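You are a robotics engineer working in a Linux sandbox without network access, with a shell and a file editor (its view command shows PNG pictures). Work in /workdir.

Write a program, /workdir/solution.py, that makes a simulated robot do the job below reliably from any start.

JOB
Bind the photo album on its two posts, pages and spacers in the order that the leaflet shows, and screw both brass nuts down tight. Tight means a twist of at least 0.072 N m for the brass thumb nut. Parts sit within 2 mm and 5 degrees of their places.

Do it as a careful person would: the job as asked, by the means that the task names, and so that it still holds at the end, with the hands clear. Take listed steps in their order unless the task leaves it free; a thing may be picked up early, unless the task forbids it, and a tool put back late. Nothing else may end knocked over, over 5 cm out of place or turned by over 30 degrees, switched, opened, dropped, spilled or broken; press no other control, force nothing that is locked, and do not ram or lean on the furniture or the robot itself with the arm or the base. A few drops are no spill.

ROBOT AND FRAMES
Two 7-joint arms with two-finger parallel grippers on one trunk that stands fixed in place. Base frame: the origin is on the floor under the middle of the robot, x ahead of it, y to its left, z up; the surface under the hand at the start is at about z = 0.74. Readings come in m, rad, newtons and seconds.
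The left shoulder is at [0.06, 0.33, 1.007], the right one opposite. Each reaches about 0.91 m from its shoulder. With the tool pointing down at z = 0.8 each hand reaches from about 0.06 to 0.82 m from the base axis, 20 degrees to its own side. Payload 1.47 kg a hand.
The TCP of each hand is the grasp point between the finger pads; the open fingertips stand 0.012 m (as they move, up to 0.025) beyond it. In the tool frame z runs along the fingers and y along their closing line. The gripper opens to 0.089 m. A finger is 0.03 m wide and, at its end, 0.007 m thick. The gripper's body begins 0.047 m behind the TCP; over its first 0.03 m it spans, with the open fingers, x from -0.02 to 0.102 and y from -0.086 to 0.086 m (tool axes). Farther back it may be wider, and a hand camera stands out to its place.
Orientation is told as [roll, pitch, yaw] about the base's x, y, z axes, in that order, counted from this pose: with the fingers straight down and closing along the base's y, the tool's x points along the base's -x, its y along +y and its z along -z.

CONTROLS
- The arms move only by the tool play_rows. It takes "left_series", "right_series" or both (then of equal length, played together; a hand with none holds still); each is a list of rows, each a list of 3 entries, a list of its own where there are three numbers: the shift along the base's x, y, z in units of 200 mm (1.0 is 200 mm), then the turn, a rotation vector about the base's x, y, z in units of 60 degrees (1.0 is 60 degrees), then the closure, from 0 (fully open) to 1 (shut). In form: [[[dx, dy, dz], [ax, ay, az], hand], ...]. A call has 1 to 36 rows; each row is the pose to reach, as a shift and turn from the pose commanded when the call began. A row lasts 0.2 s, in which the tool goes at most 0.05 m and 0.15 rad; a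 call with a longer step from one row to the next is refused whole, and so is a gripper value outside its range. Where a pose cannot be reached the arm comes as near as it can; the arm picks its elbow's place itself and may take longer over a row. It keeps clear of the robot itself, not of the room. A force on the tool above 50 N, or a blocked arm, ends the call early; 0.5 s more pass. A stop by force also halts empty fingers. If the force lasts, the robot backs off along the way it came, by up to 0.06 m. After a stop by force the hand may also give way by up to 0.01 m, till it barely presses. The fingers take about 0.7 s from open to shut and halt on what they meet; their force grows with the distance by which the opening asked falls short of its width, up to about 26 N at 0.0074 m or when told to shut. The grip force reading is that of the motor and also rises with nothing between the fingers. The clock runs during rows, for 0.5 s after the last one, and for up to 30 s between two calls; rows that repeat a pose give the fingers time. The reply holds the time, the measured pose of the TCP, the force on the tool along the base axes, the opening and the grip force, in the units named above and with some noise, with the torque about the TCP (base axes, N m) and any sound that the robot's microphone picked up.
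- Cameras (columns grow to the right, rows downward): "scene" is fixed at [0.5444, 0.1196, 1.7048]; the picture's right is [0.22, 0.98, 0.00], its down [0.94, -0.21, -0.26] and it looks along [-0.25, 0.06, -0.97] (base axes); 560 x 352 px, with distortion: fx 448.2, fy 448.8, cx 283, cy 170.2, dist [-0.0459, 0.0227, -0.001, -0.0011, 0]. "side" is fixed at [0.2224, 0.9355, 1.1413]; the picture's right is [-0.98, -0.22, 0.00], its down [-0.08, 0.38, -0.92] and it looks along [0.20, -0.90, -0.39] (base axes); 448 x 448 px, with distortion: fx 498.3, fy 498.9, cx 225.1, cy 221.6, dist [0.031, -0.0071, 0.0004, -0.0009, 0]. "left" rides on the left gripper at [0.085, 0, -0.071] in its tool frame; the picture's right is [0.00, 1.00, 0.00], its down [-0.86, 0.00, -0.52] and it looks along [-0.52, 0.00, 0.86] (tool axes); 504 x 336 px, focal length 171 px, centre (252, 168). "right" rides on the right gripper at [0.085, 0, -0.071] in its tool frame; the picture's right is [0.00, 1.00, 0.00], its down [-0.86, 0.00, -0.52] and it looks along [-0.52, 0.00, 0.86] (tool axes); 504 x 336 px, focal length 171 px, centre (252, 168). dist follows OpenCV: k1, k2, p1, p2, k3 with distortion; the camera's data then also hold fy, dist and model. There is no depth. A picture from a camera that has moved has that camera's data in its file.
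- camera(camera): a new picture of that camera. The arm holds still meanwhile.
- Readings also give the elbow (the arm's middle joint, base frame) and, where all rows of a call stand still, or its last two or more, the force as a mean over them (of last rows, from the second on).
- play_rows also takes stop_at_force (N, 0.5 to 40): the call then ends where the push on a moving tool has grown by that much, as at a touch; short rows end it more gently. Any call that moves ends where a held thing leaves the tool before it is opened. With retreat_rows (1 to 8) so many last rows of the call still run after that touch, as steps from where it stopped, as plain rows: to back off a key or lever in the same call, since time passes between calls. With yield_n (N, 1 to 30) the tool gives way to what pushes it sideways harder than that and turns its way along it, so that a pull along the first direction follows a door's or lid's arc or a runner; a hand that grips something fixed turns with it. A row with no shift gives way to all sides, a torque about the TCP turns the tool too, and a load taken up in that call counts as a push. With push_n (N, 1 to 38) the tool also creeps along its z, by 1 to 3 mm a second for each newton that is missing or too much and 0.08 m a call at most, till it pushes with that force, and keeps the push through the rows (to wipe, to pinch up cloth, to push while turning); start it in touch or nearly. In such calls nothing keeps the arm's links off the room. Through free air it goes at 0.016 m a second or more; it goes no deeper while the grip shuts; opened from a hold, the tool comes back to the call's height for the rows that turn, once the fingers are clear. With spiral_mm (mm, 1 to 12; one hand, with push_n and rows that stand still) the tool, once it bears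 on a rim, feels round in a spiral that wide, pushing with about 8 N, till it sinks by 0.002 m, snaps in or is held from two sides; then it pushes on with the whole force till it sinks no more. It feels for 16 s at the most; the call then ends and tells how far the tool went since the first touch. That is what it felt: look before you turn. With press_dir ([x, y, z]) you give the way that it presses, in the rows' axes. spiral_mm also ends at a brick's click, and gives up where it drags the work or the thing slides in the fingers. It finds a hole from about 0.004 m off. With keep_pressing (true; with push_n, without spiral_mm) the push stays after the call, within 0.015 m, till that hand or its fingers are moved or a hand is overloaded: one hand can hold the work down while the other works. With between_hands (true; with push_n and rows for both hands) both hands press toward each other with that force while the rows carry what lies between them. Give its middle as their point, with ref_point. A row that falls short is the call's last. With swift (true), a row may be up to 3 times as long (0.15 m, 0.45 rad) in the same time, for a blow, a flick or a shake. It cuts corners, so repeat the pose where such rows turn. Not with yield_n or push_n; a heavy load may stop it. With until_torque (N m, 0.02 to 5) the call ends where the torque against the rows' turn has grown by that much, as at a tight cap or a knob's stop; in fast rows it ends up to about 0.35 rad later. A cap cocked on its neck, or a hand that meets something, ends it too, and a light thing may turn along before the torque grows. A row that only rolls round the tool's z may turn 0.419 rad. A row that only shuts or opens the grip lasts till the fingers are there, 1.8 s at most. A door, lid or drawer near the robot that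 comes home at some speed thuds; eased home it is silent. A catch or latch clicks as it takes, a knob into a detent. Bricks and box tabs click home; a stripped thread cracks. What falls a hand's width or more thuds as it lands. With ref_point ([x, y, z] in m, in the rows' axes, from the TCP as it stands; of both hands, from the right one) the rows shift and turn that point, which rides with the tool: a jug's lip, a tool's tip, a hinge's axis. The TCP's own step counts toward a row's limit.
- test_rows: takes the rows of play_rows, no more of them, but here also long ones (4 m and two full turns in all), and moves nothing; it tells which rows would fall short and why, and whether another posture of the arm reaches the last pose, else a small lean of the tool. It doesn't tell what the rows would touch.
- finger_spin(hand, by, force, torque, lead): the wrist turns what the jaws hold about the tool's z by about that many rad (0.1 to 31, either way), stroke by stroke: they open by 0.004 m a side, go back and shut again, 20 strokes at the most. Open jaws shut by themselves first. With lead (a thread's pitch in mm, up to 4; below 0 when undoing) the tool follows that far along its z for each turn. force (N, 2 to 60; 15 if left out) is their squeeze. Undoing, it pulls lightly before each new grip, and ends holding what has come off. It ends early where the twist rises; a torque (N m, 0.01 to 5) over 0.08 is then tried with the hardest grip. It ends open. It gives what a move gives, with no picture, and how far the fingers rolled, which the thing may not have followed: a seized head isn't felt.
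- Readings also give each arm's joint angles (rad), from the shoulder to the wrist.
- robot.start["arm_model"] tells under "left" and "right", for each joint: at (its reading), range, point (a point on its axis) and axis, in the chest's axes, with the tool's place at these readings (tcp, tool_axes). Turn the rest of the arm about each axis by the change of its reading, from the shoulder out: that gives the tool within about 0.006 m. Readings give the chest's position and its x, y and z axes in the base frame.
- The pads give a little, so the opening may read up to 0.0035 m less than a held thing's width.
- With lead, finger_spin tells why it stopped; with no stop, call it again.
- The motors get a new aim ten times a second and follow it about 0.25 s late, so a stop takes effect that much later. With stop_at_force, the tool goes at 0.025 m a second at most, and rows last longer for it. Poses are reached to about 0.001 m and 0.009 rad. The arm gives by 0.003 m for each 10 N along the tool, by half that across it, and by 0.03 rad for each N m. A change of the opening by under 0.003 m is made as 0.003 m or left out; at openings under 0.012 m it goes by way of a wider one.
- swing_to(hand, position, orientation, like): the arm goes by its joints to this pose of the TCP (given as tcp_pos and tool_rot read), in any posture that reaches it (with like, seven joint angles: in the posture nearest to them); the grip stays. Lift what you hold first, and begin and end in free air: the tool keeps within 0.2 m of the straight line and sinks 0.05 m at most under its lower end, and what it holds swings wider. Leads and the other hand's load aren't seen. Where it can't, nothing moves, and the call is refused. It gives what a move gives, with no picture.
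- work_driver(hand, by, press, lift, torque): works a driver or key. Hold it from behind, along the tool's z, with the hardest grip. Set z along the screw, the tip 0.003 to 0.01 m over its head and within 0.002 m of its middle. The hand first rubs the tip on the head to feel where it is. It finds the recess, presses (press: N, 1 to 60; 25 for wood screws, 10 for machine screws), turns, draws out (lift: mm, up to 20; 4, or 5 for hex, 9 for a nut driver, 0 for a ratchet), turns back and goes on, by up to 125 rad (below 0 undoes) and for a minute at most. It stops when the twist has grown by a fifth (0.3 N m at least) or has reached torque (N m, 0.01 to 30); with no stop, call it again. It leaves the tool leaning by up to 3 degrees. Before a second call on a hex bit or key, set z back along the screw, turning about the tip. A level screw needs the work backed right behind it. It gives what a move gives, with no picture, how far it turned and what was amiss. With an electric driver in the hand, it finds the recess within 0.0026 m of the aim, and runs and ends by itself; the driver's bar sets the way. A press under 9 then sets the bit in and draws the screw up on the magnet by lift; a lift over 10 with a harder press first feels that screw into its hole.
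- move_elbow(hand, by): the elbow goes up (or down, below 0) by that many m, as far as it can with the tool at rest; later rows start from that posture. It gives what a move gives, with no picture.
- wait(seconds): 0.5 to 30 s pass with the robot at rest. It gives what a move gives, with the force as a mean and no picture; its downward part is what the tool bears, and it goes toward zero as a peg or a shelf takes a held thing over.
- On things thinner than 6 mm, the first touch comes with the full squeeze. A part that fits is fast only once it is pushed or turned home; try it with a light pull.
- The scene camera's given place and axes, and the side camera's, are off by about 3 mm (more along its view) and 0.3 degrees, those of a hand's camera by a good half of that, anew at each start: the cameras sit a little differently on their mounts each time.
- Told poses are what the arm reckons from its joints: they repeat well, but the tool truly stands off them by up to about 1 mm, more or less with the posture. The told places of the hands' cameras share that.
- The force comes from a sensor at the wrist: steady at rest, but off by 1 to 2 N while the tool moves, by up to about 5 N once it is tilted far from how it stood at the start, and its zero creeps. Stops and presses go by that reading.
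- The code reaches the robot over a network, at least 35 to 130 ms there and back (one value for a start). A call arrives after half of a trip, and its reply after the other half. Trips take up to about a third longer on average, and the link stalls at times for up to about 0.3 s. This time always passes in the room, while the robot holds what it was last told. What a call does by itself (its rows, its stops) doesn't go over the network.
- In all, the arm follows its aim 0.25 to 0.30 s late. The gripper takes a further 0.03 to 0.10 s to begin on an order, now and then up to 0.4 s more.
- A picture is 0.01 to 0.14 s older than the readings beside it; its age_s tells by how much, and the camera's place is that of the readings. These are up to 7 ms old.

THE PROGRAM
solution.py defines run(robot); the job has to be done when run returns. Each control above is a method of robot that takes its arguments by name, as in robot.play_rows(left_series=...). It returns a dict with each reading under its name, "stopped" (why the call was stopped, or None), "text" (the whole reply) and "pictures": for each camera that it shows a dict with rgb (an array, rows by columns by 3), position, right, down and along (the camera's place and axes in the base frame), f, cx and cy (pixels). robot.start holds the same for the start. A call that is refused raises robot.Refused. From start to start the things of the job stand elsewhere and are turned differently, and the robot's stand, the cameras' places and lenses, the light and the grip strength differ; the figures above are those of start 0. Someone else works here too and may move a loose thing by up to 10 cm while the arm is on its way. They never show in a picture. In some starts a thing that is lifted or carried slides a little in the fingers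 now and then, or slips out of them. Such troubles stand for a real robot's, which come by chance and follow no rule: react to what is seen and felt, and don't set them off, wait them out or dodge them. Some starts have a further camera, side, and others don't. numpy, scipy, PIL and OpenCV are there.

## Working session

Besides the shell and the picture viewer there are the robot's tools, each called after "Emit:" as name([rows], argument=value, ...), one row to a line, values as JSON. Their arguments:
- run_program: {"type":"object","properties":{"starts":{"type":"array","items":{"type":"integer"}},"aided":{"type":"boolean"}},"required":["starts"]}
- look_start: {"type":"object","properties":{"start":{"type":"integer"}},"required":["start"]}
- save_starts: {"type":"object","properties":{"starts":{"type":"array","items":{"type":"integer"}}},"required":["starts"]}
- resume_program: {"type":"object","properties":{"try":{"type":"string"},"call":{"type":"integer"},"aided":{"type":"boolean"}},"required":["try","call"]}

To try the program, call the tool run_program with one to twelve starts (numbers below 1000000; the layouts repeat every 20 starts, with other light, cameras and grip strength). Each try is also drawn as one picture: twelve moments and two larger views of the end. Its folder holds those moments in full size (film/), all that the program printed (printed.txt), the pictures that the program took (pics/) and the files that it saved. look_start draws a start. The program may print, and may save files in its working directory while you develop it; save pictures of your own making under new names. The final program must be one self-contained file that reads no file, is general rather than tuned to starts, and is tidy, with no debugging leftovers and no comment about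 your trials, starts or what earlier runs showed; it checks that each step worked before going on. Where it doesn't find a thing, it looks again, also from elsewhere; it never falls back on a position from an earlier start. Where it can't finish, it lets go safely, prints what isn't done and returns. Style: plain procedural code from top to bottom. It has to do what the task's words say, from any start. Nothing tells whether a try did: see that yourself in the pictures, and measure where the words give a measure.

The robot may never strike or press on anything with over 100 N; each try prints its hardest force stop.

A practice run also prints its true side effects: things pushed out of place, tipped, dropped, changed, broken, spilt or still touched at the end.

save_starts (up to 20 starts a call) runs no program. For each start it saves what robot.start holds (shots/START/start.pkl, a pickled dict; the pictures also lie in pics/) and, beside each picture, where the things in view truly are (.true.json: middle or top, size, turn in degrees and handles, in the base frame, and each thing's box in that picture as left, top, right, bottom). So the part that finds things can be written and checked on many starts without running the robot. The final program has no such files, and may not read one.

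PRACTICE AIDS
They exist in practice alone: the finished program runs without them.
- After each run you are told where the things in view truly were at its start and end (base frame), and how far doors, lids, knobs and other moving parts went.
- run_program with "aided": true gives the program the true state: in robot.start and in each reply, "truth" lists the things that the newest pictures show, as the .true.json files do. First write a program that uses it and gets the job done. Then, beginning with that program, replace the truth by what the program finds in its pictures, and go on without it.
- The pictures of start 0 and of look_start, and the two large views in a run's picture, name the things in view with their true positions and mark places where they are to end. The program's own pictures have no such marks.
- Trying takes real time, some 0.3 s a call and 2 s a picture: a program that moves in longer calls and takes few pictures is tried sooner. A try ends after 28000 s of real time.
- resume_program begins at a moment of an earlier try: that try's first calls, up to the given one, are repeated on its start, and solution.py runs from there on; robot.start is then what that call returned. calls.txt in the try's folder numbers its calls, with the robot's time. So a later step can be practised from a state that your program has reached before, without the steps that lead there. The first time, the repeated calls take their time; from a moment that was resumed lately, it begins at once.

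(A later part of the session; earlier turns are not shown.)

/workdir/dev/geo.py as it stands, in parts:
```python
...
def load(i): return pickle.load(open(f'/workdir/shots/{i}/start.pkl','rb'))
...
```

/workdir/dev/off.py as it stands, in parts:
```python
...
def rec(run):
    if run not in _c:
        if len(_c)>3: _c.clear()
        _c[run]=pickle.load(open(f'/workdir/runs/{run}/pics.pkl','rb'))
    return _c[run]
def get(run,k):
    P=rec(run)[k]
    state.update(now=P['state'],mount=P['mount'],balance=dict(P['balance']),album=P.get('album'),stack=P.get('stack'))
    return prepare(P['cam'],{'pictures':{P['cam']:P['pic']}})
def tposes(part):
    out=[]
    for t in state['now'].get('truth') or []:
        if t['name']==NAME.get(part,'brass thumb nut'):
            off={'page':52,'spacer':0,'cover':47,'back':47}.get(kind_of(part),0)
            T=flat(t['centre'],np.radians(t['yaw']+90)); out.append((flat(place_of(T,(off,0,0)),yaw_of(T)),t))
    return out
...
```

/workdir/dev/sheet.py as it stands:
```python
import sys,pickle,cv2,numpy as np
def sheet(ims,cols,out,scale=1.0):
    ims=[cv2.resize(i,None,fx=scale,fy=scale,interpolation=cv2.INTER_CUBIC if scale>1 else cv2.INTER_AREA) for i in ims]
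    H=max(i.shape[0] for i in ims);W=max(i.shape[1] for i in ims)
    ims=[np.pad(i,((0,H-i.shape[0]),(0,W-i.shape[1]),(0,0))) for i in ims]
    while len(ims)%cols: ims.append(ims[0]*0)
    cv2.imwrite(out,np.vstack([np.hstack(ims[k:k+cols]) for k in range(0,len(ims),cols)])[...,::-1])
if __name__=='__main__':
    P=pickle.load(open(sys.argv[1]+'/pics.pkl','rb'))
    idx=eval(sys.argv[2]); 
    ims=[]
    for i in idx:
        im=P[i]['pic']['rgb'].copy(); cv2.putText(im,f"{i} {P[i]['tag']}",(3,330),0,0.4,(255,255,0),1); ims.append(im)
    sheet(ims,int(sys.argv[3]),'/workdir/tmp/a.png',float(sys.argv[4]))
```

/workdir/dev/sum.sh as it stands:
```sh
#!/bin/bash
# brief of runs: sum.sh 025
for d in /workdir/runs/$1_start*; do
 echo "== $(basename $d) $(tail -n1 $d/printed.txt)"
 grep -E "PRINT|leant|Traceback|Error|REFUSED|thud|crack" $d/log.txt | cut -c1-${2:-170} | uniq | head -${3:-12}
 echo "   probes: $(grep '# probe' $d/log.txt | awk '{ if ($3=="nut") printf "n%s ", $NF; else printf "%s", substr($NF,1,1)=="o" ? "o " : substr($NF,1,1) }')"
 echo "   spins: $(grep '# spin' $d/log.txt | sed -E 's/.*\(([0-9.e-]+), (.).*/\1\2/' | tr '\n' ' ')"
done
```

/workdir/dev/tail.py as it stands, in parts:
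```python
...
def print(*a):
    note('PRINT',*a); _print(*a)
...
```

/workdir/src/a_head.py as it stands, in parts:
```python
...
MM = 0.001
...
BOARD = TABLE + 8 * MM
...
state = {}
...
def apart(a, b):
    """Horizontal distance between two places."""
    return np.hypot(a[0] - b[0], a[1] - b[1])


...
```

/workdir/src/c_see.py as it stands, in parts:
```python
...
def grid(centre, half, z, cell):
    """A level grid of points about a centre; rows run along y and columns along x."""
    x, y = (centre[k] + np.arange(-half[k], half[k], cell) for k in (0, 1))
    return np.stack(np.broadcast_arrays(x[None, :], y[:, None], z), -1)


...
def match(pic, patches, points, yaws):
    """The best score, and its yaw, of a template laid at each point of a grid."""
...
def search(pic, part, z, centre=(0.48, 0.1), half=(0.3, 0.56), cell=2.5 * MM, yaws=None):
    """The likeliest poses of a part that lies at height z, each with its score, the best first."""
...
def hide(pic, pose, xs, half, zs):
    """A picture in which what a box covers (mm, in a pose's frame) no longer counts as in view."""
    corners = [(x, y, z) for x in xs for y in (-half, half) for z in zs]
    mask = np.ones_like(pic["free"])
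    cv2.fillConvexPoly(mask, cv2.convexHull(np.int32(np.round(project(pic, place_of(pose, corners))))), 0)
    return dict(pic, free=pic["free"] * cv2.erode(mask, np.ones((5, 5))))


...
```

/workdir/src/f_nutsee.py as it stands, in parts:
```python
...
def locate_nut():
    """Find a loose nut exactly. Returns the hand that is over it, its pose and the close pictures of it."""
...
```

Emit:
run_program(starts=[3,7,8,11,13,14], aided=true)

```text
start 3: the program ran to its end; ended at 855 s after 371 calls; force stops 0; side effects: none; picture: runs/032_start3/film.png
truly, at the start (base frame, m): album back middle [0.415, 0.168, 0.76], turned -61.0 degrees; lake page middle [0.453, 0.33, 0.759], turned -90.0 degrees; spacer strip middle [0.494, 0.028, 0.757], turned -88.0 degrees; poppies page middle [0.317, 0.44, 0.759], turned -90.0 degrees; spacer strip middle [0.439, 0.025, 0.757], turned -88.0 degrees; sunset page middle [0.453, 0.44, 0.759], turned -90.0 degrees; spacer strip middle [0.384, 0.023, 0.757], turned -88.0 degrees; daisies page middle [0.317, 0.33, 0.759], turned -90.0 degrees; album cover middle [0.454, -0.089, 0.756], turned -88.0 degrees; brass thumb nut middle [0.299, -0.132, 0.754], turned -87.0 degrees; brass thumb nut middle [0.346, -0.123, 0.754], turned 176.0 degrees; photo album leaflet middle [0.713, 0.217, 0.873], turned -87.0 degrees; cardboard base middle [0.39, -0.239, 0.745], turned 90.0 degrees; album page board middle [0.39, 0.385, 0.748], turned -90.0 degrees; album cover board middle [0.407, -0.036, 0.748], turned -88.0 degrees
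truly, at the end (base frame, m): album back middle [0.304, 0.203, 0.76], turned -113.0 degrees; lake page middle [0.3, 0.204, 0.749], turned -113.0 degrees; spacer strip middle [0.347, 0.185, 0.761], turned -113.0 degrees; poppies page middle [0.299, 0.205, 0.754], turned -113.0 degrees; spacer strip middle [0.348, 0.184, 0.75], turned -113.0 degrees; sunset page middle [0.299, 0.205, 0.76], turned -112.0 degrees; spacer strip middle [0.348, 0.185, 0.755], turned -112.0 degrees; daisies page middle [0.3, 0.206, 0.765], turned -113.0 degrees; album cover middle [0.304, 0.204, 0.768], turned -113.0 degrees; brass thumb nut middle [0.341, 0.168, 0.778], turned -137.0 degrees; brass thumb nut middle [0.354, 0.202, 0.778], turned 124.0 degrees; cardboard base middle [0.39, -0.239, 0.745], turned 90.0 degrees; album page board middle [0.39, 0.385, 0.748], turned -90.0 degrees; album cover board middle [0.407, -0.036, 0.748], turned -88.0 degrees; photo album leaflet middle [0.713, 0.217, 0.873], turned -87.0 degrees
The album is bound and both nuts are tight.
clock 855 cpu 18 pics 86

start 7: the program ran to its end; ended at 885 s after 397 calls; force stops 0; side effects: none; picture: runs/032_start7/film.png
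truly, at the start (base frame, m): album back middle [0.442, 0.12, 0.76], turned -83.0 degrees; lake page middle [0.553, 0.28, 0.759], turned -90.0 degrees; spacer strip middle [0.578, -0.021, 0.757], turned -87.0 degrees; poppies page middle [0.417, 0.39, 0.759], turned -90.0 degrees; spacer strip middle [0.523, -0.024, 0.757], turned -87.0 degrees; sunset page middle [0.553, 0.39, 0.759], turned -90.0 degrees; spacer strip middle [0.468, -0.027, 0.757], turned -87.0 degrees; daisies page middle [0.417, 0.28, 0.759], turned -90.0 degrees; album cover middle [0.539, -0.138, 0.756], turned -87.0 degrees; brass thumb nut middle [0.536, -0.083, 0.754], turned 169.0 degrees; brass thumb nut middle [0.432, -0.174, 0.754], turned -129.0 degrees; cardboard base middle [0.44, -0.296, 0.745], turned 90.0 degrees; album cover board middle [0.491, -0.086, 0.748], turned -87.0 degrees; album page board middle [0.49, 0.335, 0.748], turned -90.0 degrees; photo album leaflet middle [0.776, 0.136, 0.873], turned -89.0 degrees
truly, at the end (base frame, m): album back middle [0.411, 0.156, 0.76], turned -111.0 degrees; lake page middle [0.406, 0.157, 0.749], turned -111.0 degrees; spacer strip middle [0.455, 0.139, 0.75], turned -110.0 degrees; poppies page middle [0.406, 0.157, 0.754], turned -110.0 degrees; spacer strip middle [0.455, 0.139, 0.761], turned -110.0 degrees; sunset page middle [0.406, 0.157, 0.76], turned -110.0 degrees; spacer strip middle [0.455, 0.139, 0.755], turned -110.0 degrees; daisies page middle [0.406, 0.158, 0.765], turned -111.0 degrees; album cover middle [0.411, 0.156, 0.768], turned -110.0 degrees; brass thumb nut middle [0.449, 0.122, 0.778], turned 121.0 degrees; brass thumb nut middle [0.461, 0.156, 0.778], turned -176.0 degrees; cardboard base middle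 [0.44, -0.296, 0.745], turned 90.0 degrees; album page board middle [0.49, 0.335, 0.748], turned -90.0 degrees; album cover board middle [0.491, -0.086, 0.748], turned -87.0 degrees
The album is bound and both nuts are tight.
clock 885 cpu 18 pics 86

start 8: the program ran to its end; ended at 425 s after 323 calls; force stops 0; side effects: none; picture: runs/032_start8/film.png
truly, at the start (base frame, m): album back middle [0.535, 0.196, 0.76], turned -98.0 degrees; lake page middle [0.553, 0.33, 0.759], turned -90.0 degrees; spacer strip middle [0.58, 0.025, 0.757], turned -90.0 degrees; poppies page middle [0.417, 0.44, 0.759], turned -90.0 degrees; spacer strip middle [0.525, 0.025, 0.757], turned -90.0 degrees; sunset page middle [0.553, 0.44, 0.759], turned -90.0 degrees; spacer strip middle [0.47, 0.025, 0.757], turned -90.0 degrees; daisies page middle [0.417, 0.33, 0.759], turned -90.0 degrees; album cover middle [0.535, -0.09, 0.756], turned -90.0 degrees; brass thumb nut middle [0.487, -0.033, 0.754], turned 131.0 degrees; brass thumb nut middle [0.378, -0.158, 0.754], turned -140.0 degrees; cardboard base middle [0.532, -0.249, 0.745], turned 84.0 degrees; album cover board middle [0.49, -0.035, 0.748], turned -90.0 degrees; album page board middle [0.49, 0.385, 0.748], turned -90.0 degrees; photo album leaflet middle [0.784, 0.092, 0.873], turned -94.0 degrees
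truly, at the end (base frame, m): album back middle [0.411, 0.206, 0.76], turned -111.0 degrees; lake page middle [0.407, 0.208, 0.749], turned -111.0 degrees; spacer strip middle [0.455, 0.189, 0.75], turned -111.0 degrees; poppies page middle [0.406, 0.208, 0.754], turned -110.0 degrees; spacer strip middle [0.455, 0.19, 0.755], turned -110.0 degrees; sunset page middle [0.406, 0.208, 0.76], turned -110.0 degrees; spacer strip middle [0.455, 0.19, 0.761], turned -111.0 degrees; daisies page middle [0.407, 0.208, 0.765], turned -111.0 degrees; album cover middle [0.411, 0.206, 0.768], turned -111.0 degrees; brass thumb nut middle [0.487, -0.033, 0.754], turned 131.0 degrees; brass thumb nut middle [0.378, -0.158, 0.754], turned -140.0 degrees; cardboard base middle [0.532, -0.249, 0.745], turned 84.0 degrees; album page board middle [0.49, 0.385, 0.748], turned -90.0 degrees; album cover board middle [0.49, -0.035, 0.748], turned -90.0 degrees
The blue: it has slid in the fingers.
The blue: it has slid in the fingers.
Could not screw on the first nut: the left arm fell short.
Not done: screw on the first nut; screw on the second nut; tighten the first nut; tighten the second nut.
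clock 425 cpu 21 pics 84

start 11: the program ran to its end; ended at 382 s after 282 calls; force stops 0; side effects: none; picture: runs/032_start11/film.png
truly, at the start (base frame, m): album back middle [0.548, 0.169, 0.76], turned 151.0 degrees; lake page middle [0.553, 0.33, 0.759], turned -90.0 degrees; spacer strip middle [0.58, 0.025, 0.757], turned -90.0 degrees; poppies page middle [0.417, 0.44, 0.759], turned -90.0 degrees; spacer strip middle [0.525, 0.025, 0.757], turned -90.0 degrees; sunset page middle [0.553, 0.44, 0.759], turned -90.0 degrees; spacer strip middle [0.47, 0.025, 0.757], turned -90.0 degrees; daisies page middle [0.417, 0.33, 0.759], turned -90.0 degrees; album cover middle [0.535, -0.09, 0.756], turned -90.0 degrees; brass thumb nut middle [0.43, -0.126, 0.754], turned 15.0 degrees; brass thumb nut middle [0.352, 0.098, 0.746], turned 16.0 degrees; album cover board middle [0.49, -0.035, 0.748], turned -90.0 degrees; cardboard base middle [0.475, -0.245, 0.745], turned 94.0 degrees; album page board middle [0.49, 0.385, 0.748], turned -90.0 degrees
truly, at the end (base frame, m): album back middle [0.41, 0.206, 0.76], turned -111.0 degrees; lake page middle [0.406, 0.207, 0.749], turned -111.0 degrees; spacer strip middle [0.454, 0.189, 0.761], turned -111.0 degrees; poppies page middle [0.406, 0.207, 0.754], turned -110.0 degrees; spacer strip middle [0.454, 0.189, 0.755], turned -110.0 degrees; sunset page middle [0.405, 0.207, 0.76], turned -110.0 degrees; spacer strip middle [0.455, 0.189, 0.75], turned -111.0 degrees; daisies page middle [0.406, 0.208, 0.765], turned -111.0 degrees; album cover middle [0.41, 0.206, 0.768], turned -110.0 degrees; brass thumb nut middle [0.43, -0.126, 0.754], turned 15.0 degrees; brass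 thumb nut middle [0.352, 0.098, 0.746], turned 16.0 degrees; cardboard base middle [0.475, -0.245, 0.745], turned 94.0 degrees; album page board middle [0.49, 0.385, 0.748], turned -90.0 degrees; album cover board middle [0.49, -0.035, 0.748], turned -90.0 degrees
Could not screw on the first nut: the left arm fell short.
Not done: screw on the first nut; screw on the second nut; tighten the first nut; tighten the second nut.
clock 382 cpu 16 pics 64

start 13: the program ran to its end; ended at 878 s after 386 calls; force stops 0; side effects: none; picture: runs/032_start13/film.png
truly, at the start (base frame, m): album back middle [0.413, 0.068, 0.76], turned -91.0 degrees; lake page middle [0.553, 0.23, 0.759], turned -90.0 degrees; spacer strip middle [0.58, -0.075, 0.757], turned -90.0 degrees; poppies page middle [0.417, 0.34, 0.759], turned -90.0 degrees; spacer strip middle [0.525, -0.075, 0.757], turned -90.0 degrees; sunset page middle [0.553, 0.34, 0.759], turned -90.0 degrees; spacer strip middle [0.47, -0.075, 0.757], turned -90.0 degrees; daisies page middle [0.417, 0.23, 0.759], turned -90.0 degrees; album cover middle [0.535, -0.19, 0.756], turned -90.0 degrees; brass thumb nut middle [0.353, -0.032, 0.754], turned -152.0 degrees; brass thumb nut middle [0.36, -0.166, 0.754], turned -66.0 degrees; album cover board middle [0.49, -0.135, 0.748], turned -90.0 degrees; cardboard base middle [0.491, -0.344, 0.745], turned 85.0 degrees; album page board middle [0.49, 0.285, 0.748], turned -90.0 degrees
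truly, at the end (base frame, m): album back middle [0.416, 0.106, 0.76], turned -114.0 degrees; lake page middle [0.411, 0.107, 0.749], turned -113.0 degrees; spacer strip middle [0.458, 0.087, 0.75], turned -113.0 degrees; poppies page middle [0.411, 0.108, 0.754], turned -113.0 degrees; spacer strip middle [0.459, 0.088, 0.761], turned -114.0 degrees; sunset page middle [0.411, 0.108, 0.76], turned -114.0 degrees; spacer strip middle [0.459, 0.087, 0.755], turned -113.0 degrees; daisies page middle [0.412, 0.109, 0.765], turned -114.0 degrees; album cover middle [0.416, 0.107, 0.768], turned -114.0 degrees; brass thumb nut middle [0.452, 0.07, 0.778], turned 158.0 degrees; brass thumb nut middle [0.466, 0.103, 0.778], turned -117.0 degrees; cardboard base middle [0.491, -0.344, 0.745], turned 85.0 degrees; album cover board middle [0.49, -0.135, 0.748], turned -90.0 degrees; album page board middle [0.49, 0.286, 0.748], turned -90.0 degrees
The album is bound and both nuts are tight.
clock 878 cpu 18 pics 86

start 14: the program ran to its end; ended at 682 s after 385 calls; force stops 0; side effects: none; picture: runs/032_start14/film.png
truly, at the start (base frame, m): album back middle [0.423, 0.039, 0.76], turned 114.0 degrees; lake page middle [0.503, 0.18, 0.759], turned -90.0 degrees; spacer strip middle [0.53, -0.125, 0.757], turned -90.0 degrees; poppies page middle [0.367, 0.29, 0.759], turned -90.0 degrees; spacer strip middle [0.475, -0.125, 0.757], turned -90.0 degrees; sunset page middle [0.503, 0.29, 0.759], turned -90.0 degrees; spacer strip middle [0.42, -0.125, 0.757], turned -90.0 degrees; daisies page middle [0.367, 0.18, 0.759], turned -90.0 degrees; album cover middle [0.485, -0.24, 0.756], turned -90.0 degrees; brass thumb nut middle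 [0.29, -0.208, 0.746], turned -121.0 degrees; brass thumb nut middle [0.293, -0.297, 0.746], turned 26.0 degrees; album page board middle [0.44, 0.235, 0.748], turned -90.0 degrees; album cover board middle [0.44, -0.185, 0.748], turned -90.0 degrees; photo album leaflet middle [0.767, 0.028, 0.873], turned -106.0 degrees; cardboard base middle [0.454, -0.4, 0.745], turned 89.0 degrees
truly, at the end (base frame, m): album back middle [0.357, 0.059, 0.76], turned -111.0 degrees; lake page middle [0.352, 0.06, 0.749], turned -111.0 degrees; spacer strip middle [0.401, 0.042, 0.755], turned -111.0 degrees; poppies page middle [0.352, 0.061, 0.754], turned -112.0 degrees; spacer strip middle [0.401, 0.042, 0.75], turned -111.0 degrees; sunset page middle [0.352, 0.061, 0.76], turned -111.0 degrees; spacer strip middle [0.401, 0.042, 0.761], turned -111.0 degrees; daisies page middle [0.352, 0.061, 0.765], turned -111.0 degrees; album cover middle [0.357, 0.059, 0.768], turned -111.0 degrees; brass thumb nut middle [0.407, 0.059, 0.778], turned -150.0 degrees; brass thumb nut middle [0.293, -0.297, 0.746], turned 26.0 degrees; cardboard base middle [0.454, -0.4, 0.745], turned 89.0 degrees; album cover board middle [0.44, -0.185, 0.748], turned -90.0 degrees; album page board middle [0.44, 0.235, 0.748], turned -90.0 degrees
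The album: stopped in row 4 (left hand): the held thing left the tool; the commanded pose is now the measured one.
The album: stopped in row 11 (left hand): the held thing left the tool; the commanded pose is now the measured one.
Could not screw on the second nut: no loose nut was found.
Not done: screw on the second nut; tighten the first nut; tighten the second nut.
clock 682 cpu 18 pics 91
```

```bash
cd /workdir; dev/sum.sh 032 150; for s in 8 11; do f=runs/032_start$s/log.txt; n=$(grep -n "PRINT Could not" $f | cut -d: -f1); sed -n "$((n-14)),$((n))p" $f | cut -c1-260; echo; done; grep -h droop runs/032_start8/log.txt
```

```text
== 032_start11 clock 382 cpu 16 pics 64
278 swing_to swing<survey<locate_nut<fetch_nut<add_nut REFUSED it found no way there; nothing moved
# PRINT Could not screw on the first nut: the left arm fell short.
# PRINT Not done: screw on the first nut; screw on the second nut; tighten the first nut; tighten the second nut.
   probes: sso tsso tsso o o so ssso ttso 
   spins: 
== 032_start13 clock 878 cpu 18 pics 86
# PRINT The album is bound and both nuts are tight.
   probes: ssso o o o o o to o n4.1 n4.5 
   spins: 4.992F 4.992F 4.992F 4.992F 4.992F 4.992F 4.992F 2.478T 4.992F 4.992F 4.992F 4.992F 4.992F 4.992F 4.992F 2.635T 1.204F 0.122T 0.436T 
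== 032_start14 clock 682 cpu 18 pics 91
# PRINT The album: stopped in row 4 (left hand): the held thing left the tool; the commanded pose is now the measured one.
# PRINT The album: stopped in row 11 (left hand): the held thing left the tool; the commanded pose is now the measured one.
# PRINT Could not screw on the second nut: no loose nut was found.
# PRINT Not done: screw on the second nut; tighten the first nut; tighten the second nut.
   probes: o o o o ssso tsso o o n4.1 
   spins: 4.992F 4.992F 4.992F 4.992F 4.992F 4.992F 4.992F 2.758T 
== 032_start3 clock 855 cpu 18 pics 86
# PRINT The album is bound and both nuts are tight.
   probes: o so so o o o o o n4.1 n4.5 
   spins: 4.992F 4.992F 4.992F 4.992F 4.992F 4.992F 4.992F 2.548T 4.992F 4.992F 4.992F 4.992F 4.992F 4.992F 4.992F 2.653T 1.204F 0.017T 0.035T 
== 032_start7 clock 885 cpu 18 pics 86
# PRINT The album is bound and both nuts are tight.
   probes: o sso tsso o o o to tso n1.2 n1.2 n4.1 n1.6 n4.4 
   spins: 4.992F 4.992F 4.992F 4.992F 4.992F 4.992F 4.992F 2.461T 4.992F 4.992F 4.992F 4.992F 4.992F 4.992F 4.992F 2.461T 0.716T 0.314T 
== 032_start8 clock 425 cpu 21 pics 84
# PRINT The blue: it has slid in the fingers.
319 swing_to swing<survey<locate_nut<fetch_nut<add_nut REFUSED it found no way there; nothing moved
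# PRINT Could not screw on the first nut: the left arm fell short.
# PRINT Not done: screw on the first nut; screw on the second nut; tighten the first nut; tighten the second nut.
   probes: o o so to o tttto o o 
   spins: 
313 t413.3 play_rows set_gap<let_go<thread_on<add_part  R p[444.7, 193.4, 789.0] r[-0.003, -0.004, 2.78] F[0.1, 0.4, -0.4] T[-0.06, 0.0, 0.0] w66.3 g0.2 j3=0.06 j7=1.32 E[0.1, -0.1, 0.4]
314 t414.9 play_rows move<rise<let_go<thread_on<add_part  R p[444.6, 193.3, 825.0] r[-0.003, -0.004, 2.78] F[-0.2, 0.5, -0.6] T[-0.07, -0.04, -0.01] w66.3 g0.1 j3=0.06 j7=1.32 E[0.0, -0.2, 0.0]
# thread_on ['right', 'cover'] -> None
315 t415.8 play_rows move<travel<look_at_album<find_on_posts<add_part  R p[445.9, 193.5, 830.4] r[-0.003, 0.002, 2.77] F[-0.2, 0.4, -0.6] T[-0.08, -0.03, -0.01] w88.4 g0.0 j3=0.05 j7=1.33 E[-0.4, 0.3, 0.4]
316 t415.8 camera look<look_at_album<find_on_posts<add_part {'camera': 'right'} PIC82
317 t417.3 play_rows move<travel<look_at_album<find_on_posts<add_part  R p[404.1, 209.1, 829.3] r[0.005, 0.002, 2.777] F[0.4, 0.9, -0.6] T[-0.13, 0.06, -0.01] w88.4 g0.1 j3=0.07 j7=1.40 E[-0.2, -0.2, -0.7]
318 t417.3 camera look<look_at_album<find_on_posts<add_part {'camera': 'right'} PIC83
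# seated cover [-0.9, -0.7, 0.1] yaw -0.4 lean 2.5 0.5 0.6071914 [[0.765, 0.772]] 0.7671774863691
# find_on_posts ['right', 'cover'] -> [454.5, 189.3, 767.3] yaw -21.3 lean 2.5 | true [454.9, 189.2, 768.0] yaw -21.0 lean 0.0 tilt 0
# is_seated ['cover'] -> True
# is_seated ['cover'] -> True
319 swing_to swing<survey<locate_nut<fetch_nut<add_nut REFUSED it found no way there; nothing moved
320 t420.2 play_rows move<swing<survey<locate_nut<fetch_nut<add_nut  L p[435.9, 338.0, 972.9] r[0.002, 0.269, -3.138] F[0.0, 0.2, 0.3] T[-0.01, 0.02, 0.0] w88.7 g0.0 j3=0.22 j7=-0.15 E[-4.1, 18.0, -7.1]
      > left hand out of reach, approached as far as the arm can: row 7 (row 7: the arm would meet the other arm; short by 0.019 m and 0.035 rad)
# PRINT Could not screw on the first nut: the left arm fell short.

272 t369.8 play_rows set_gap<let_go<thread_on<add_part  R p[443.9, 193.1, 788.7] r[0.007, -0.03, 2.778] F[-0.1, 0.4, -0.6] T[-0.05, -0.01, 0.0] w65.6 g0.1 j3=0.07 j7=1.31 E[-0.1, -0.3, 0.2]
273 t371.4 play_rows move<rise<let_go<thread_on<add_part  R p[443.8, 194.1, 825.5] r[0.007, -0.03, 2.778] F[-0.2, 0.3, -0.6] T[-0.05, -0.02, 0.0] w65.6 g0.1 j3=0.07 j7=1.31 E[-0.2, 0.7, 0.5]
# thread_on ['right', 'cover'] -> None
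274 t372.4 play_rows move<travel<look_at_album<find_on_posts<add_part  R p[444.8, 193.2, 830.0] r[0.002, -0.007, 2.787] F[-0.4, 0.1, -0.3] T[-0.01, -0.04, 0.0] w88.8 g0.0 j3=0.06 j7=1.31 E[0.2, -0.1, 0.0]
275 t372.4 camera look<look_at_album<find_on_posts<add_part {'camera': 'right'} PIC62
276 t373.7 play_rows move<travel<look_at_album<find_on_posts<add_part  R p[402.7, 208.7, 829.6] r[-0.004, 0.0, 2.784] F[-0.3, 0.3, -0.2] T[-0.03, -0.04, 0.0] w88.4 g0.1 j3=0.07 j7=1.39 E[0.2, -0.4, -0.4]
277 t373.7 camera look<look_at_album<find_on_posts<add_part {'camera': 'right'} PIC63
# seated cover [-1.4, 0.9, -0.1] yaw 0.7 lean 3.1 0.6555555555555556 0.8547739 [[0.765, 0.772]] 0.7671489824623116
# find_on_posts ['right', 'cover'] -> [453.0, 191.1, 767.0] yaw -19.9 lean 3.1 | true [454.2, 189.9, 768.0] yaw -20.0 lean 0.0 tilt 0
# is_seated ['cover'] -> True
# is_seated ['cover'] -> True
278 swing_to swing<survey<locate_nut<fetch_nut<add_nut REFUSED it found no way there; nothing moved
279 t375.9 play_rows move<swing<survey<locate_nut<fetch_nut<add_nut  L p[436.6, 334.0, 975.8] r[0.004, 0.274, -3.138] F[0.1, 1.7, 0.6] T[-0.26, 0.03, -0.08] w88.8 g0.0 j3=0.23 j7=-0.15 E[-3.4, 14.0, -4.2]
      > left hand out of reach, approached as far as the arm can: row 7 (row 7: the arm would meet the other arm; short by 0.015 m and 0.017 rad)
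# PRINT Could not screw on the first nut: the left arm fell short.

# droop [] -> 0.06981
# droop [] -> 0.06981
# droop [] -> 0
# droop [] -> 0
# droop [] -> 0
# droop [] -> 0
# droop [] -> 0
# droop [] -> 0
# droop [] -> 0
# droop [] -> 0
# droop [] -> 0
# droop [] -> 0
```

```bash
cd /workdir; f=runs/032_start14/log.txt; n=$(grep -n "# nut_lift" $f | cut -d: -f1); sed -n "$((n)),\$p" $f | grep -E "^#|PIC" | cut -c1-200; grep -n "loose_nuts" $f
```

```text
# nut_lift [] -> -1.343
367 t666.1 camera look<survey<locate_nut<fetch_nut<add_nut {'camera': 'left'} PIC82
368 t666.1 camera look<survey<locate_nut<fetch_nut<add_nut {'camera': 'right'} PIC83
369 t666.1 camera look<survey<locate_nut<fetch_nut<add_nut {'camera': 'scene'} PIC84
# loose_nuts [] -> ()
374 t671.3 camera look<survey<locate_nut<fetch_nut<add_nut {'camera': 'left'} PIC85
375 t671.3 camera look<survey<locate_nut<fetch_nut<add_nut {'camera': 'right'} PIC86
376 t671.3 camera look<survey<locate_nut<fetch_nut<add_nut {'camera': 'scene'} PIC87
# loose_nuts [] -> ()
381 t677.8 camera look<survey<locate_nut<fetch_nut<add_nut {'camera': 'left'} PIC88
382 t677.8 camera look<survey<locate_nut<fetch_nut<add_nut {'camera': 'right'} PIC89
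383 t677.8 camera look<survey<locate_nut<fetch_nut<add_nut {'camera': 'scene'} PIC90
# loose_nuts [] -> ()
# PRINT Could not screw on the second nut: no loose nut was found.
# PRINT Not done: screw on the second nut; tighten the first nut; tighten the second nut.
439:# loose_nuts [] -> ([0.2925, -0.2005, 0.75])
569:# loose_nuts [] -> ()
577:# loose_nuts [] -> ()
585:# loose_nuts [] -> ()
```

```bash
cd /workdir; python3 dev/sheet.py runs/032_start14 "[83,84,86,89]" 2 1.4
```

```text
(no output)
```

View /workdir/tmp/a.png

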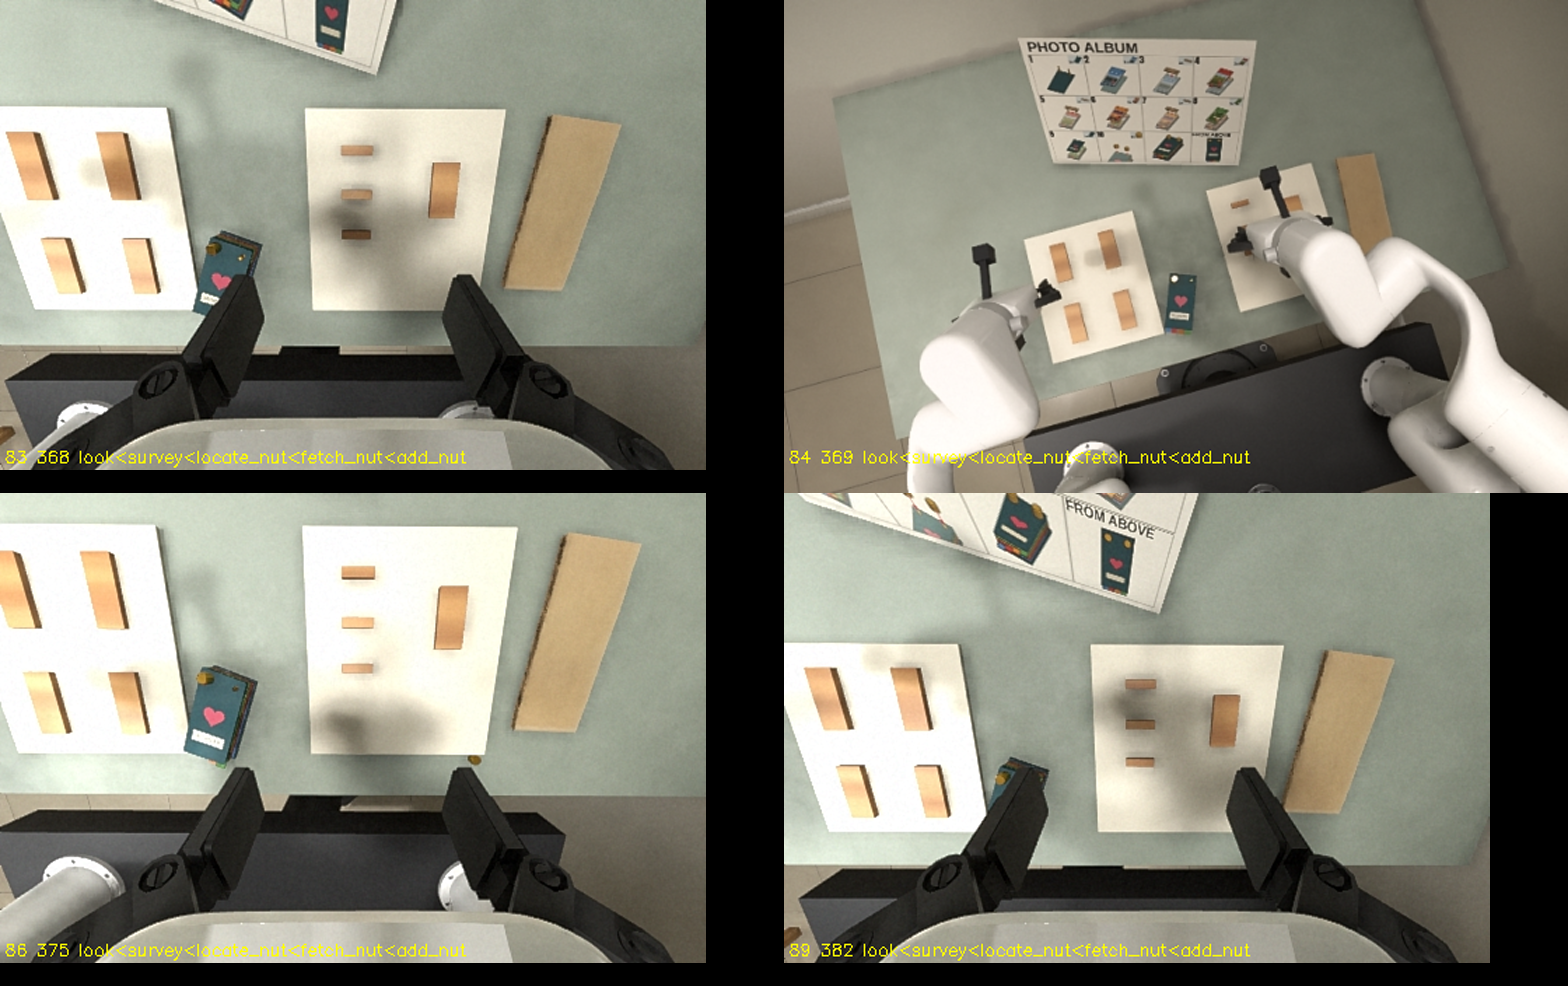

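```bash
cd /workdir; ls shots | tr '\n' ' '; cat > tmp/t5.py <<'E'
import json,glob,numpy as np
for s in range(20):
    things={}
    nuts=[]
    for f in glob.glob(f'/workdir/shots/{s}/pics/*.true.json'):
        d=json.load(open(f)); d=d if isinstance(d,list) else d.get('things',d)
        for t in d:
            if t['name']=='brass thumb nut':
                if t['centre'] not in nuts: nuts.append(t['centre'])
            else: things[t['name']]=t
    cb=np.array(things['album cover board']['centre']); pb=np.array(things['album page board']['centre']); bk=things['album back']
    print(s,'pb',pb[:2],'cb-pb',(cb-pb)[:2].round(3),'nuts',[((np.array(n)-cb)*1000).round().astype(int).tolist() for n in nuts],'back',((np.array(bk['centre'])-pb)*1000)[:2].round(),bk['yaw'])
E
python3 tmp/t5.py
```

```text
0 1 10 11 12 13 14 15 16 17 18 19 2 3 4 5 6 7 8 9 0 pb [0.39  0.385] cb-pb [ 0.   -0.42] nuts [[-86, -18, 6], [94, 134, -2]] back [   8. -207.] 65.0
1 pb [0.44  0.285] cb-pb [ 0.006 -0.422] nuts [[-109, -22, 6], [-74, -102, 6]] back [  25. -215.] 167.0
2 pb [0.49  0.335] cb-pb [ 0.   -0.42] nuts [[131, 121, 6], [-162, -2, -2]] back [  26. -207.] 28.0
3 pb [0.39  0.385] cb-pb [ 0.017 -0.421] nuts [[-108, -96, 6], [-61, -87, 6]] back [  25. -217.] -61.0
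4 pb [0.54  0.335] cb-pb [ 0.014 -0.421] nuts [[-151, -35, -1], [-79, 16, 6]] back [  27. -206.] -54.0
5 pb [0.44  0.385] cb-pb [ 0.006 -0.424] nuts [[-132, 63, 6], [-85, -121, 6]] back [  10. -214.] 42.0
6 pb [0.39  0.385] cb-pb [ 0.   -0.42] nuts [[-51, 47, 6], [-82, -4, 6]] back [  -7. -206.] -123.0
7 pb [0.49  0.335] cb-pb [ 0.001 -0.421] nuts [[45, 3, 6], [-59, -88, 6]] back [ -48. -215.] -83.0
8 pb [0.49  0.385] cb-pb [ 0.   -0.42] nuts [[-3, 2, 6], [-112, -123, 6]] back [  45. -189.] -98.0
9 pb [0.44  0.285] cb-pb [ 0.   -0.42] nuts [[-112, 40, 6], [-61, -147, -2]] back [  40. -230.] 80.0
10 pb [0.463 0.289] cb-pb [-0.023 -0.424] nuts [[-135, -117, 6], [123, 136, -1]] back [ -84. -222.] -118.0
11 pb [0.49  0.385] cb-pb [ 0.   -0.42] nuts [[-60, -91, 6], [-138, 133, -2]] back [  58. -216.] 151.0
12 pb [0.54  0.435] cb-pb [-0.002 -0.424] nuts [[38, -118, 6], [-75, 10, 6]] back [  20. -212.] 62.0
13 pb [0.49  0.285] cb-pb [ 0.   -0.42] nuts [[-137, 103, 6], [-130, -31, 6]] back [ -77. -217.] -91.0
14 pb [0.44  0.235] cb-pb [ 0.   -0.42] nuts [[-150, -23, -2], [-147, -112, -2]] back [ -17. -196.] 114.0
15 pb [0.44  0.335] cb-pb [ 0.   -0.42] nuts [[21, -107, 6], [-114, 56, 6]] back [ -73. -213.] 105.0
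16 pb [0.49  0.335] cb-pb [ 0.   -0.42] nuts [[-163, -52, -2], [-85, -83, 6]] back [ -15. -212.] -98.0
17 pb [0.39  0.235] cb-pb [ 0.   -0.42] nuts [[36, 10, 6], [30, -135, -2]] back [ -49. -210.] 18.0
18 pb [0.49  0.385] cb-pb [ 0.009 -0.425] nuts [[-61, 83, 6], [-135, 126, 6]] back [ -72. -215.] 56.0
19 pb [0.39  0.335] cb-pb [ 0.   -0.42] nuts [[-41, -66, 6], [-98, -147, -2]] back [  48. -213.] -19.0
```

```bash
cd /workdir; cat > tmp/t6.py <<'E'
exec(open('/workdir/dev/off.py').read())
import re
def nut_spots2(pic, centre=(0.48, 0.1), half=(0.3, 0.56)):
    patches = [("brass", -5, 5, -5, 5, 1.0)] + [patch for near, far in ((-24, -17), (17, 24)) for patch in (
        ("brass", near, far, -17, 17, -0.5), ("brass", -17, 17, near, far, -0.5))]
    points = grid(centre, half, BOARD + 2 * MM, 1.5 * MM)
    score, _ = match(hide(pic, state["album"], (-9, 9), 27, (28, 50)), patches, points, [0])
    score = cv2.GaussianBlur(score, (0, 0), 1.5)
    found = []
    while len(found) < 7 and score.max() > 0.1:
        best = np.unravel_index(score.argmax(), score.shape)
        found.append((float(score[best]), points[best]))
        score[np.linalg.norm(points - points[best], axis=2) < 0.014] = 0
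    return found
for d in sorted(glob.glob('/workdir/runs/03[12]_start*')):
    run=os.path.basename(d)
    L=open(f'{d}/log.txt').read().split('\n')
    ks=[int(m.group(1)) for l in L for m in [re.search(r'look<survey<locate_nut.*PIC(\d+)',l)] if m]
    nuts=[]
    for k in ks:
        pic=get(run,k)
        for _,t in tposes('nut'):
            if t['centre'] not in nuts: nuts.append(t['centre'])
    for k in ks:
        pic=get(run,k); s=''
        for sc,p in nut_spots2(pic):
            if p[0]>0.68: continue
            s+=f" {'*' if any(apart(p,n)<0.02 for n in nuts) else ''}{sc:.2f}"+('' if any(apart(p,n)<0.02 for n in nuts) or sc<0.3 else f"@{p[0]:.2f},{p[1]:.2f}")
        print(run[4:],k,pic['camera'][0],s)
E
python3 tmp/t6.py
```

```text
start0 58 l  *0.91 *0.89 0.83@0.66,0.17 0.42@0.64,0.10 0.41@0.63,0.25 0.37@0.62,0.23 0.35@0.35,-0.18
start0 59 r  *0.63 *0.56
start0 60 s  *0.74 0.19
start1 56 l  *0.83 *0.21 0.13
start1 57 r  *0.72 *0.68 0.11
start1 58 s 
start3 78 l  *0.83 *0.82 0.33@0.66,0.27 0.28 *0.26 0.13 *0.13
start3 79 r  *0.76 *0.76 0.27 0.13 0.12
start3 80 s  *0.69 *0.68
start3 94 l  *0.83 0.35@0.66,0.27 0.30 0.24 *0.14 0.11
start3 95 r  *0.70 0.19 0.16 0.14 0.11
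start3 96 s  *0.64
start5 56 l  *0.93 *0.81 *0.21 *0.19 0.19
start5 57 r  *0.75 0.20 0.14
start5 58 s  *0.73 0.22 0.11 0.11
start6 55 l  *0.80 *0.79 0.37@0.38,-0.18 0.22 0.16 0.15 0.14
start6 56 r  *0.80 0.31@0.65,0.24 *0.30 0.29 0.21 0.19 0.17
start6 57 s 
start9 61 l  *0.81 0.27 *0.19 0.18 0.17 0.12 0.12
start9 62 r  *0.78 *0.75 0.39@0.67,0.11 0.36@0.66,0.08 0.19 0.19 0.18
start9 63 s  *0.68 *0.52 0.25
start13 63 l  *0.91 *0.84 *0.31 0.25 0.14 0.13 *0.12
start13 64 r  *0.81 *0.77 0.17 0.16 0.13 0.12 0.12
start13 65 s 
start14 68 l  *0.83 *0.19 0.18 0.10
start14 69 r  *0.83 0.11
start14 70 s 
start14 82 l  *0.17 0.10
start14 83 r  0.14 0.13
start14 84 s 
start14 85 l  *0.20 0.17 0.14
start14 86 r  *0.24 0.15 0.11 0.10
start14 87 s 
start14 88 l  *0.28
start14 89 r  0.10
start14 90 s 
start3 63 l  *0.83 *0.83 0.34@0.66,0.27 0.30 *0.29 0.25 *0.11
start3 64 r  *0.77 *0.76 0.15 0.10
start3 65 s  *0.69 *0.68
start7 63 l  *0.88 *0.22 0.11 0.11
start7 64 r  *0.84 0.22 0.17 0.17 0.15 0.15 0.10
start7 65 s  *0.79 *0.57
```

```bash
cd /workdir; cat > tmp/t5.py <<'E'
import json,glob,numpy as np
for s in range(20):
    things={}
    for f in glob.glob(f'/workdir/shots/{s}/pics/*.true.json'):
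        d=json.load(open(f)); d=d if isinstance(d,list) else d.get('things',d)
        for t in d: things[t['name']]=t
    cb=np.array(things['album cover board']['centre']); L=things.get('photo album leaflet')
    if L:
        if s==0: print(L, things['cardboard base'])
        a=np.radians(L['yaw']); c=np.array(L['centre'][:2])-cb[:2]; u=np.array([np.cos(a),np.sin(a)]); v=np.array([-u[1],u[0]])
        sx,sy=L['size'][:2]
        print(s,(c*1000).round(),L['yaw'],'front corners',[((c+k*sx/2*u-sy/2*v)*1000).round().tolist() for k in (1,-1)])
E
python3 tmp/t5.py; grep -h "examine_nut \[" runs/02*/log.txt runs/03*/log.txt | grep -c None; ls start0/pics
```

```text
{'name': 'photo album leaflet', 'centre': [0.675, 0.189, 0.873], 'size': [0.42, 0.193, 0.265], 'yaw': -97.0, 'tilt': 0, 'foot_top_z': [0.74, 1.005], 'box': [122, 172, 313, 301]} {'name': 'cardboard base', 'centre': [0.411, -0.249, 0.745], 'size': [0.106, 0.238, 0.01], 'yaw': 81.0, 'tilt': 0, 'foot_top_z': [0.74, 0.75], 'box': [0, 60, 71, 167]}
0 [285. 224.] -97.0 front corners [[164.0, 27.0], [215.0, 444.0]]
1 [298. 146.] -99.0 front corners [[170.0, -46.0], [236.0, 369.0]]
2 [327. 152.] -106.0 front corners [[176.0, -23.0], [292.0, 380.0]]
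3 [306. 253.] -87.0 front corners [[221.0, 38.0], [199.0, 458.0]]
4 [301. 304.] -103.0 front corners [[160.0, 121.0], [254.0, 530.0]]
5 [311. 119.] -105.0 front corners [[163.0, -59.0], [272.0, 347.0]]
6 [322. 174.] -81.0 front corners [[260.0, -49.0], [194.0, 366.0]]
7 [285. 222.] -89.0 front corners [[192.0, 10.0], [185.0, 430.0]]
8 [294. 127.] -94.0 front corners [[183.0, -76.0], [212.0, 343.0]]
9 [280. 151.] -89.0 front corners [[187.0, -61.0], [180.0, 359.0]]
10 [305. 282.] -97.0 front corners [[184.0, 85.0], [235.0, 502.0]]
12 [281. 124.] -87.0 front corners [[196.0, -91.0], [174.0, 329.0]]
14 [327. 213.] -106.0 front corners [[176.0, 38.0], [292.0, 441.0]]
15 [338. 243.] -89.0 front corners [[245.0, 31.0], [238.0, 451.0]]
16 [286. 136.] -86.0 front corners [[204.0, -80.0], [175.0, 339.0]]
17 [326. 145.] -90.0 front corners [[229.0, -65.0], [229.0, 355.0]]
19 [282. 244.] -87.0 front corners [[197.0, 29.0], [175.0, 449.0]]
1
000_left.json
000_left.png
000_right.json
000_right.png
000_scene.json
000_scene.png
000_side.json
000_side.png
```

View /workdir/start0/pics/000_side.png

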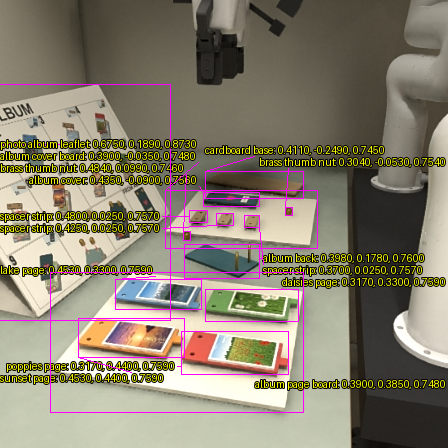

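```bash
cd /workdir; grep -E "^# (droop|fit_held|find_part|PRINT)" runs/032_start8/log.txt | head -16 | cut -c1-200; grep -E "set_gap<grasp<pick_part" runs/032_start8/log.txt | head -4 | cut -c1-220; cat > tmp/t7.py <<'E'
exec(open('/workdir/dev/off.py').read())
R=rec('032_start8')
for k,P in enumerate(R[:30]):
    if 'view_from' in P['tag'] or 'pick_part' in P['tag']:
        state['now']=P['state']; print(k,P['tag'],[(t['centre'],t['tilt']) for _,t in tposes('blue')],P['state']['left_tcp_pos'])
E
python3 tmp/t7.py
```

```text
# find_part ['left', 'back'] -> [582.1, 188.2, 738.5] yaw -8.4 lean 0.2 | true [581.5, 189.5, 760.0] yaw -8.0 lean 0.0 tilt 0
# find_part ['left', 'blue'] -> [605.2, 329.7, 755.0] yaw -0.2 lean 0.3 | true [605.0, 330.0, 759.0] yaw -0.0 lean 0.0 tilt 0
# fit_held ['blue'] -> ([12.1, 0.1, 17.9] yaw -179.9 lean 0.4, 0.8409) | true [605.0, 330.0, 759.0] yaw -0.0 lean 0.0 tilt 0
# droop [] -> 0.06981
# PRINT The blue: it has slid in the fingers.
# find_part ['left', 'blue'] -> [605.6, 329.3, 755.1] yaw -0.4 lean 0.2 | true [605.0, 330.0, 759.0] yaw -0.0 lean 0.0 tilt 0
# fit_held ['blue'] -> ([12.0, 0.0, 18.1] yaw -180.0 lean 0.4, 1) | true [605.0, 329.0, 759.0] yaw -0.0 lean 0.0 tilt 0
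# droop [] -> 0.06981
# PRINT The blue: it has slid in the fingers.
# find_part ['left', 'blue'] -> [606.2, 327.9, 755.2] yaw -0.5 lean 0.1 | true [606.0, 329.0, 759.0] yaw -0.0 lean 0.0 tilt 0
# fit_held ['blue'] -> ([12.3, 0.1, 18.0] yaw 180.0 lean 0.1, 0.8409) | true [605.0, 327.1, 759.0] yaw -1.0 lean 0.0 tilt 1
# droop [] -> 0
# droop [] -> 0
# fit_held ['blue'] -> ([12.1, 0.1, 18.0] yaw 180.0 lean 0.2, 0.8182) | true [417.5, 203.4, 793.0] yaw -21.0 lean 0.0 tilt 1
# find_part ['left', 'spacer'] -> [580.5, 24.5, 755.7] yaw 0.1 lean 0.6 | true [580.0, 25.0, 757.0] yaw -0.0 lean 0.0 tilt 0
# fit_held ['spacer'] -> ([-0.3, 0.1, 18.5] yaw -180.0 lean 0.5, 0.9833) | true [470.0, 25.0, 757.0] yaw -0.0 lean 0.0 tilt 0
38 t50.9 play_rows set_gap<grasp<pick_part<add_part  L p[593.1, 329.6, 773.4] r[-0.001, 0.0, -3.138] F[0.3, 0.0, 0.0] T[0.01, 0.04, 0.01] w58.8 g0.1 j3=-0.00 j7=0.01 E[-0.0, -0.1, 0.1]
39 t52.8 play_rows set_gap<grasp<pick_part<add_part  L p[593.0, 329.6, 773.5] r[-0.001, 0.0, -3.138] F[0.4, -0.1, 0.0] T[0.03, 0.06, 0.01] w56.1 g21.8 j3=-0.00 j7=0.01 E[-0.1, -0.1, 0.2]
72 t93.8 play_rows set_gap<grasp<pick_part<add_part  L p[593.6, 328.9, 773.2] r[-0.002, 0.0, 3.14] F[0.1, -0.4, 0.1] T[0.06, 0.01, 0.01] w58.8 g0.1 j3=-0.01 j7=0.00 E[-0.0, -0.3, -0.1]
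73 t95.2 play_rows set_gap<grasp<pick_part<add_part  L p[593.6, 328.8, 773.4] r[-0.002, 0.0, 3.14] F[-0.1, -0.4, 0.2] T[0.06, -0.01, 0.02] w56.1 g21.4 j3=-0.00 j7=0.00 E[-0.0, -0.4, 0.1]
9 40 look<pick_part<add_part [([0.553, 0.33, 0.759], 0)] [0.593, 0.3296, 0.7735]
10 43 look<view_from<thread_on<add_part [([0.369, 0.222, 0.836], 3)] [0.4064, 0.2085, 0.8532]
19 74 look<pick_part<add_part [([0.553, 0.329, 0.759], 0)] [0.5936, 0.3288, 0.7734]
20 77 look<view_from<thread_on<add_part [([0.368, 0.222, 0.836], 3)] [0.4062, 0.2085, 0.8532]
29 108 look<pick_part<add_part [([0.553, 0.328, 0.759], 1)] [0.5939, 0.3279, 0.7737]
```

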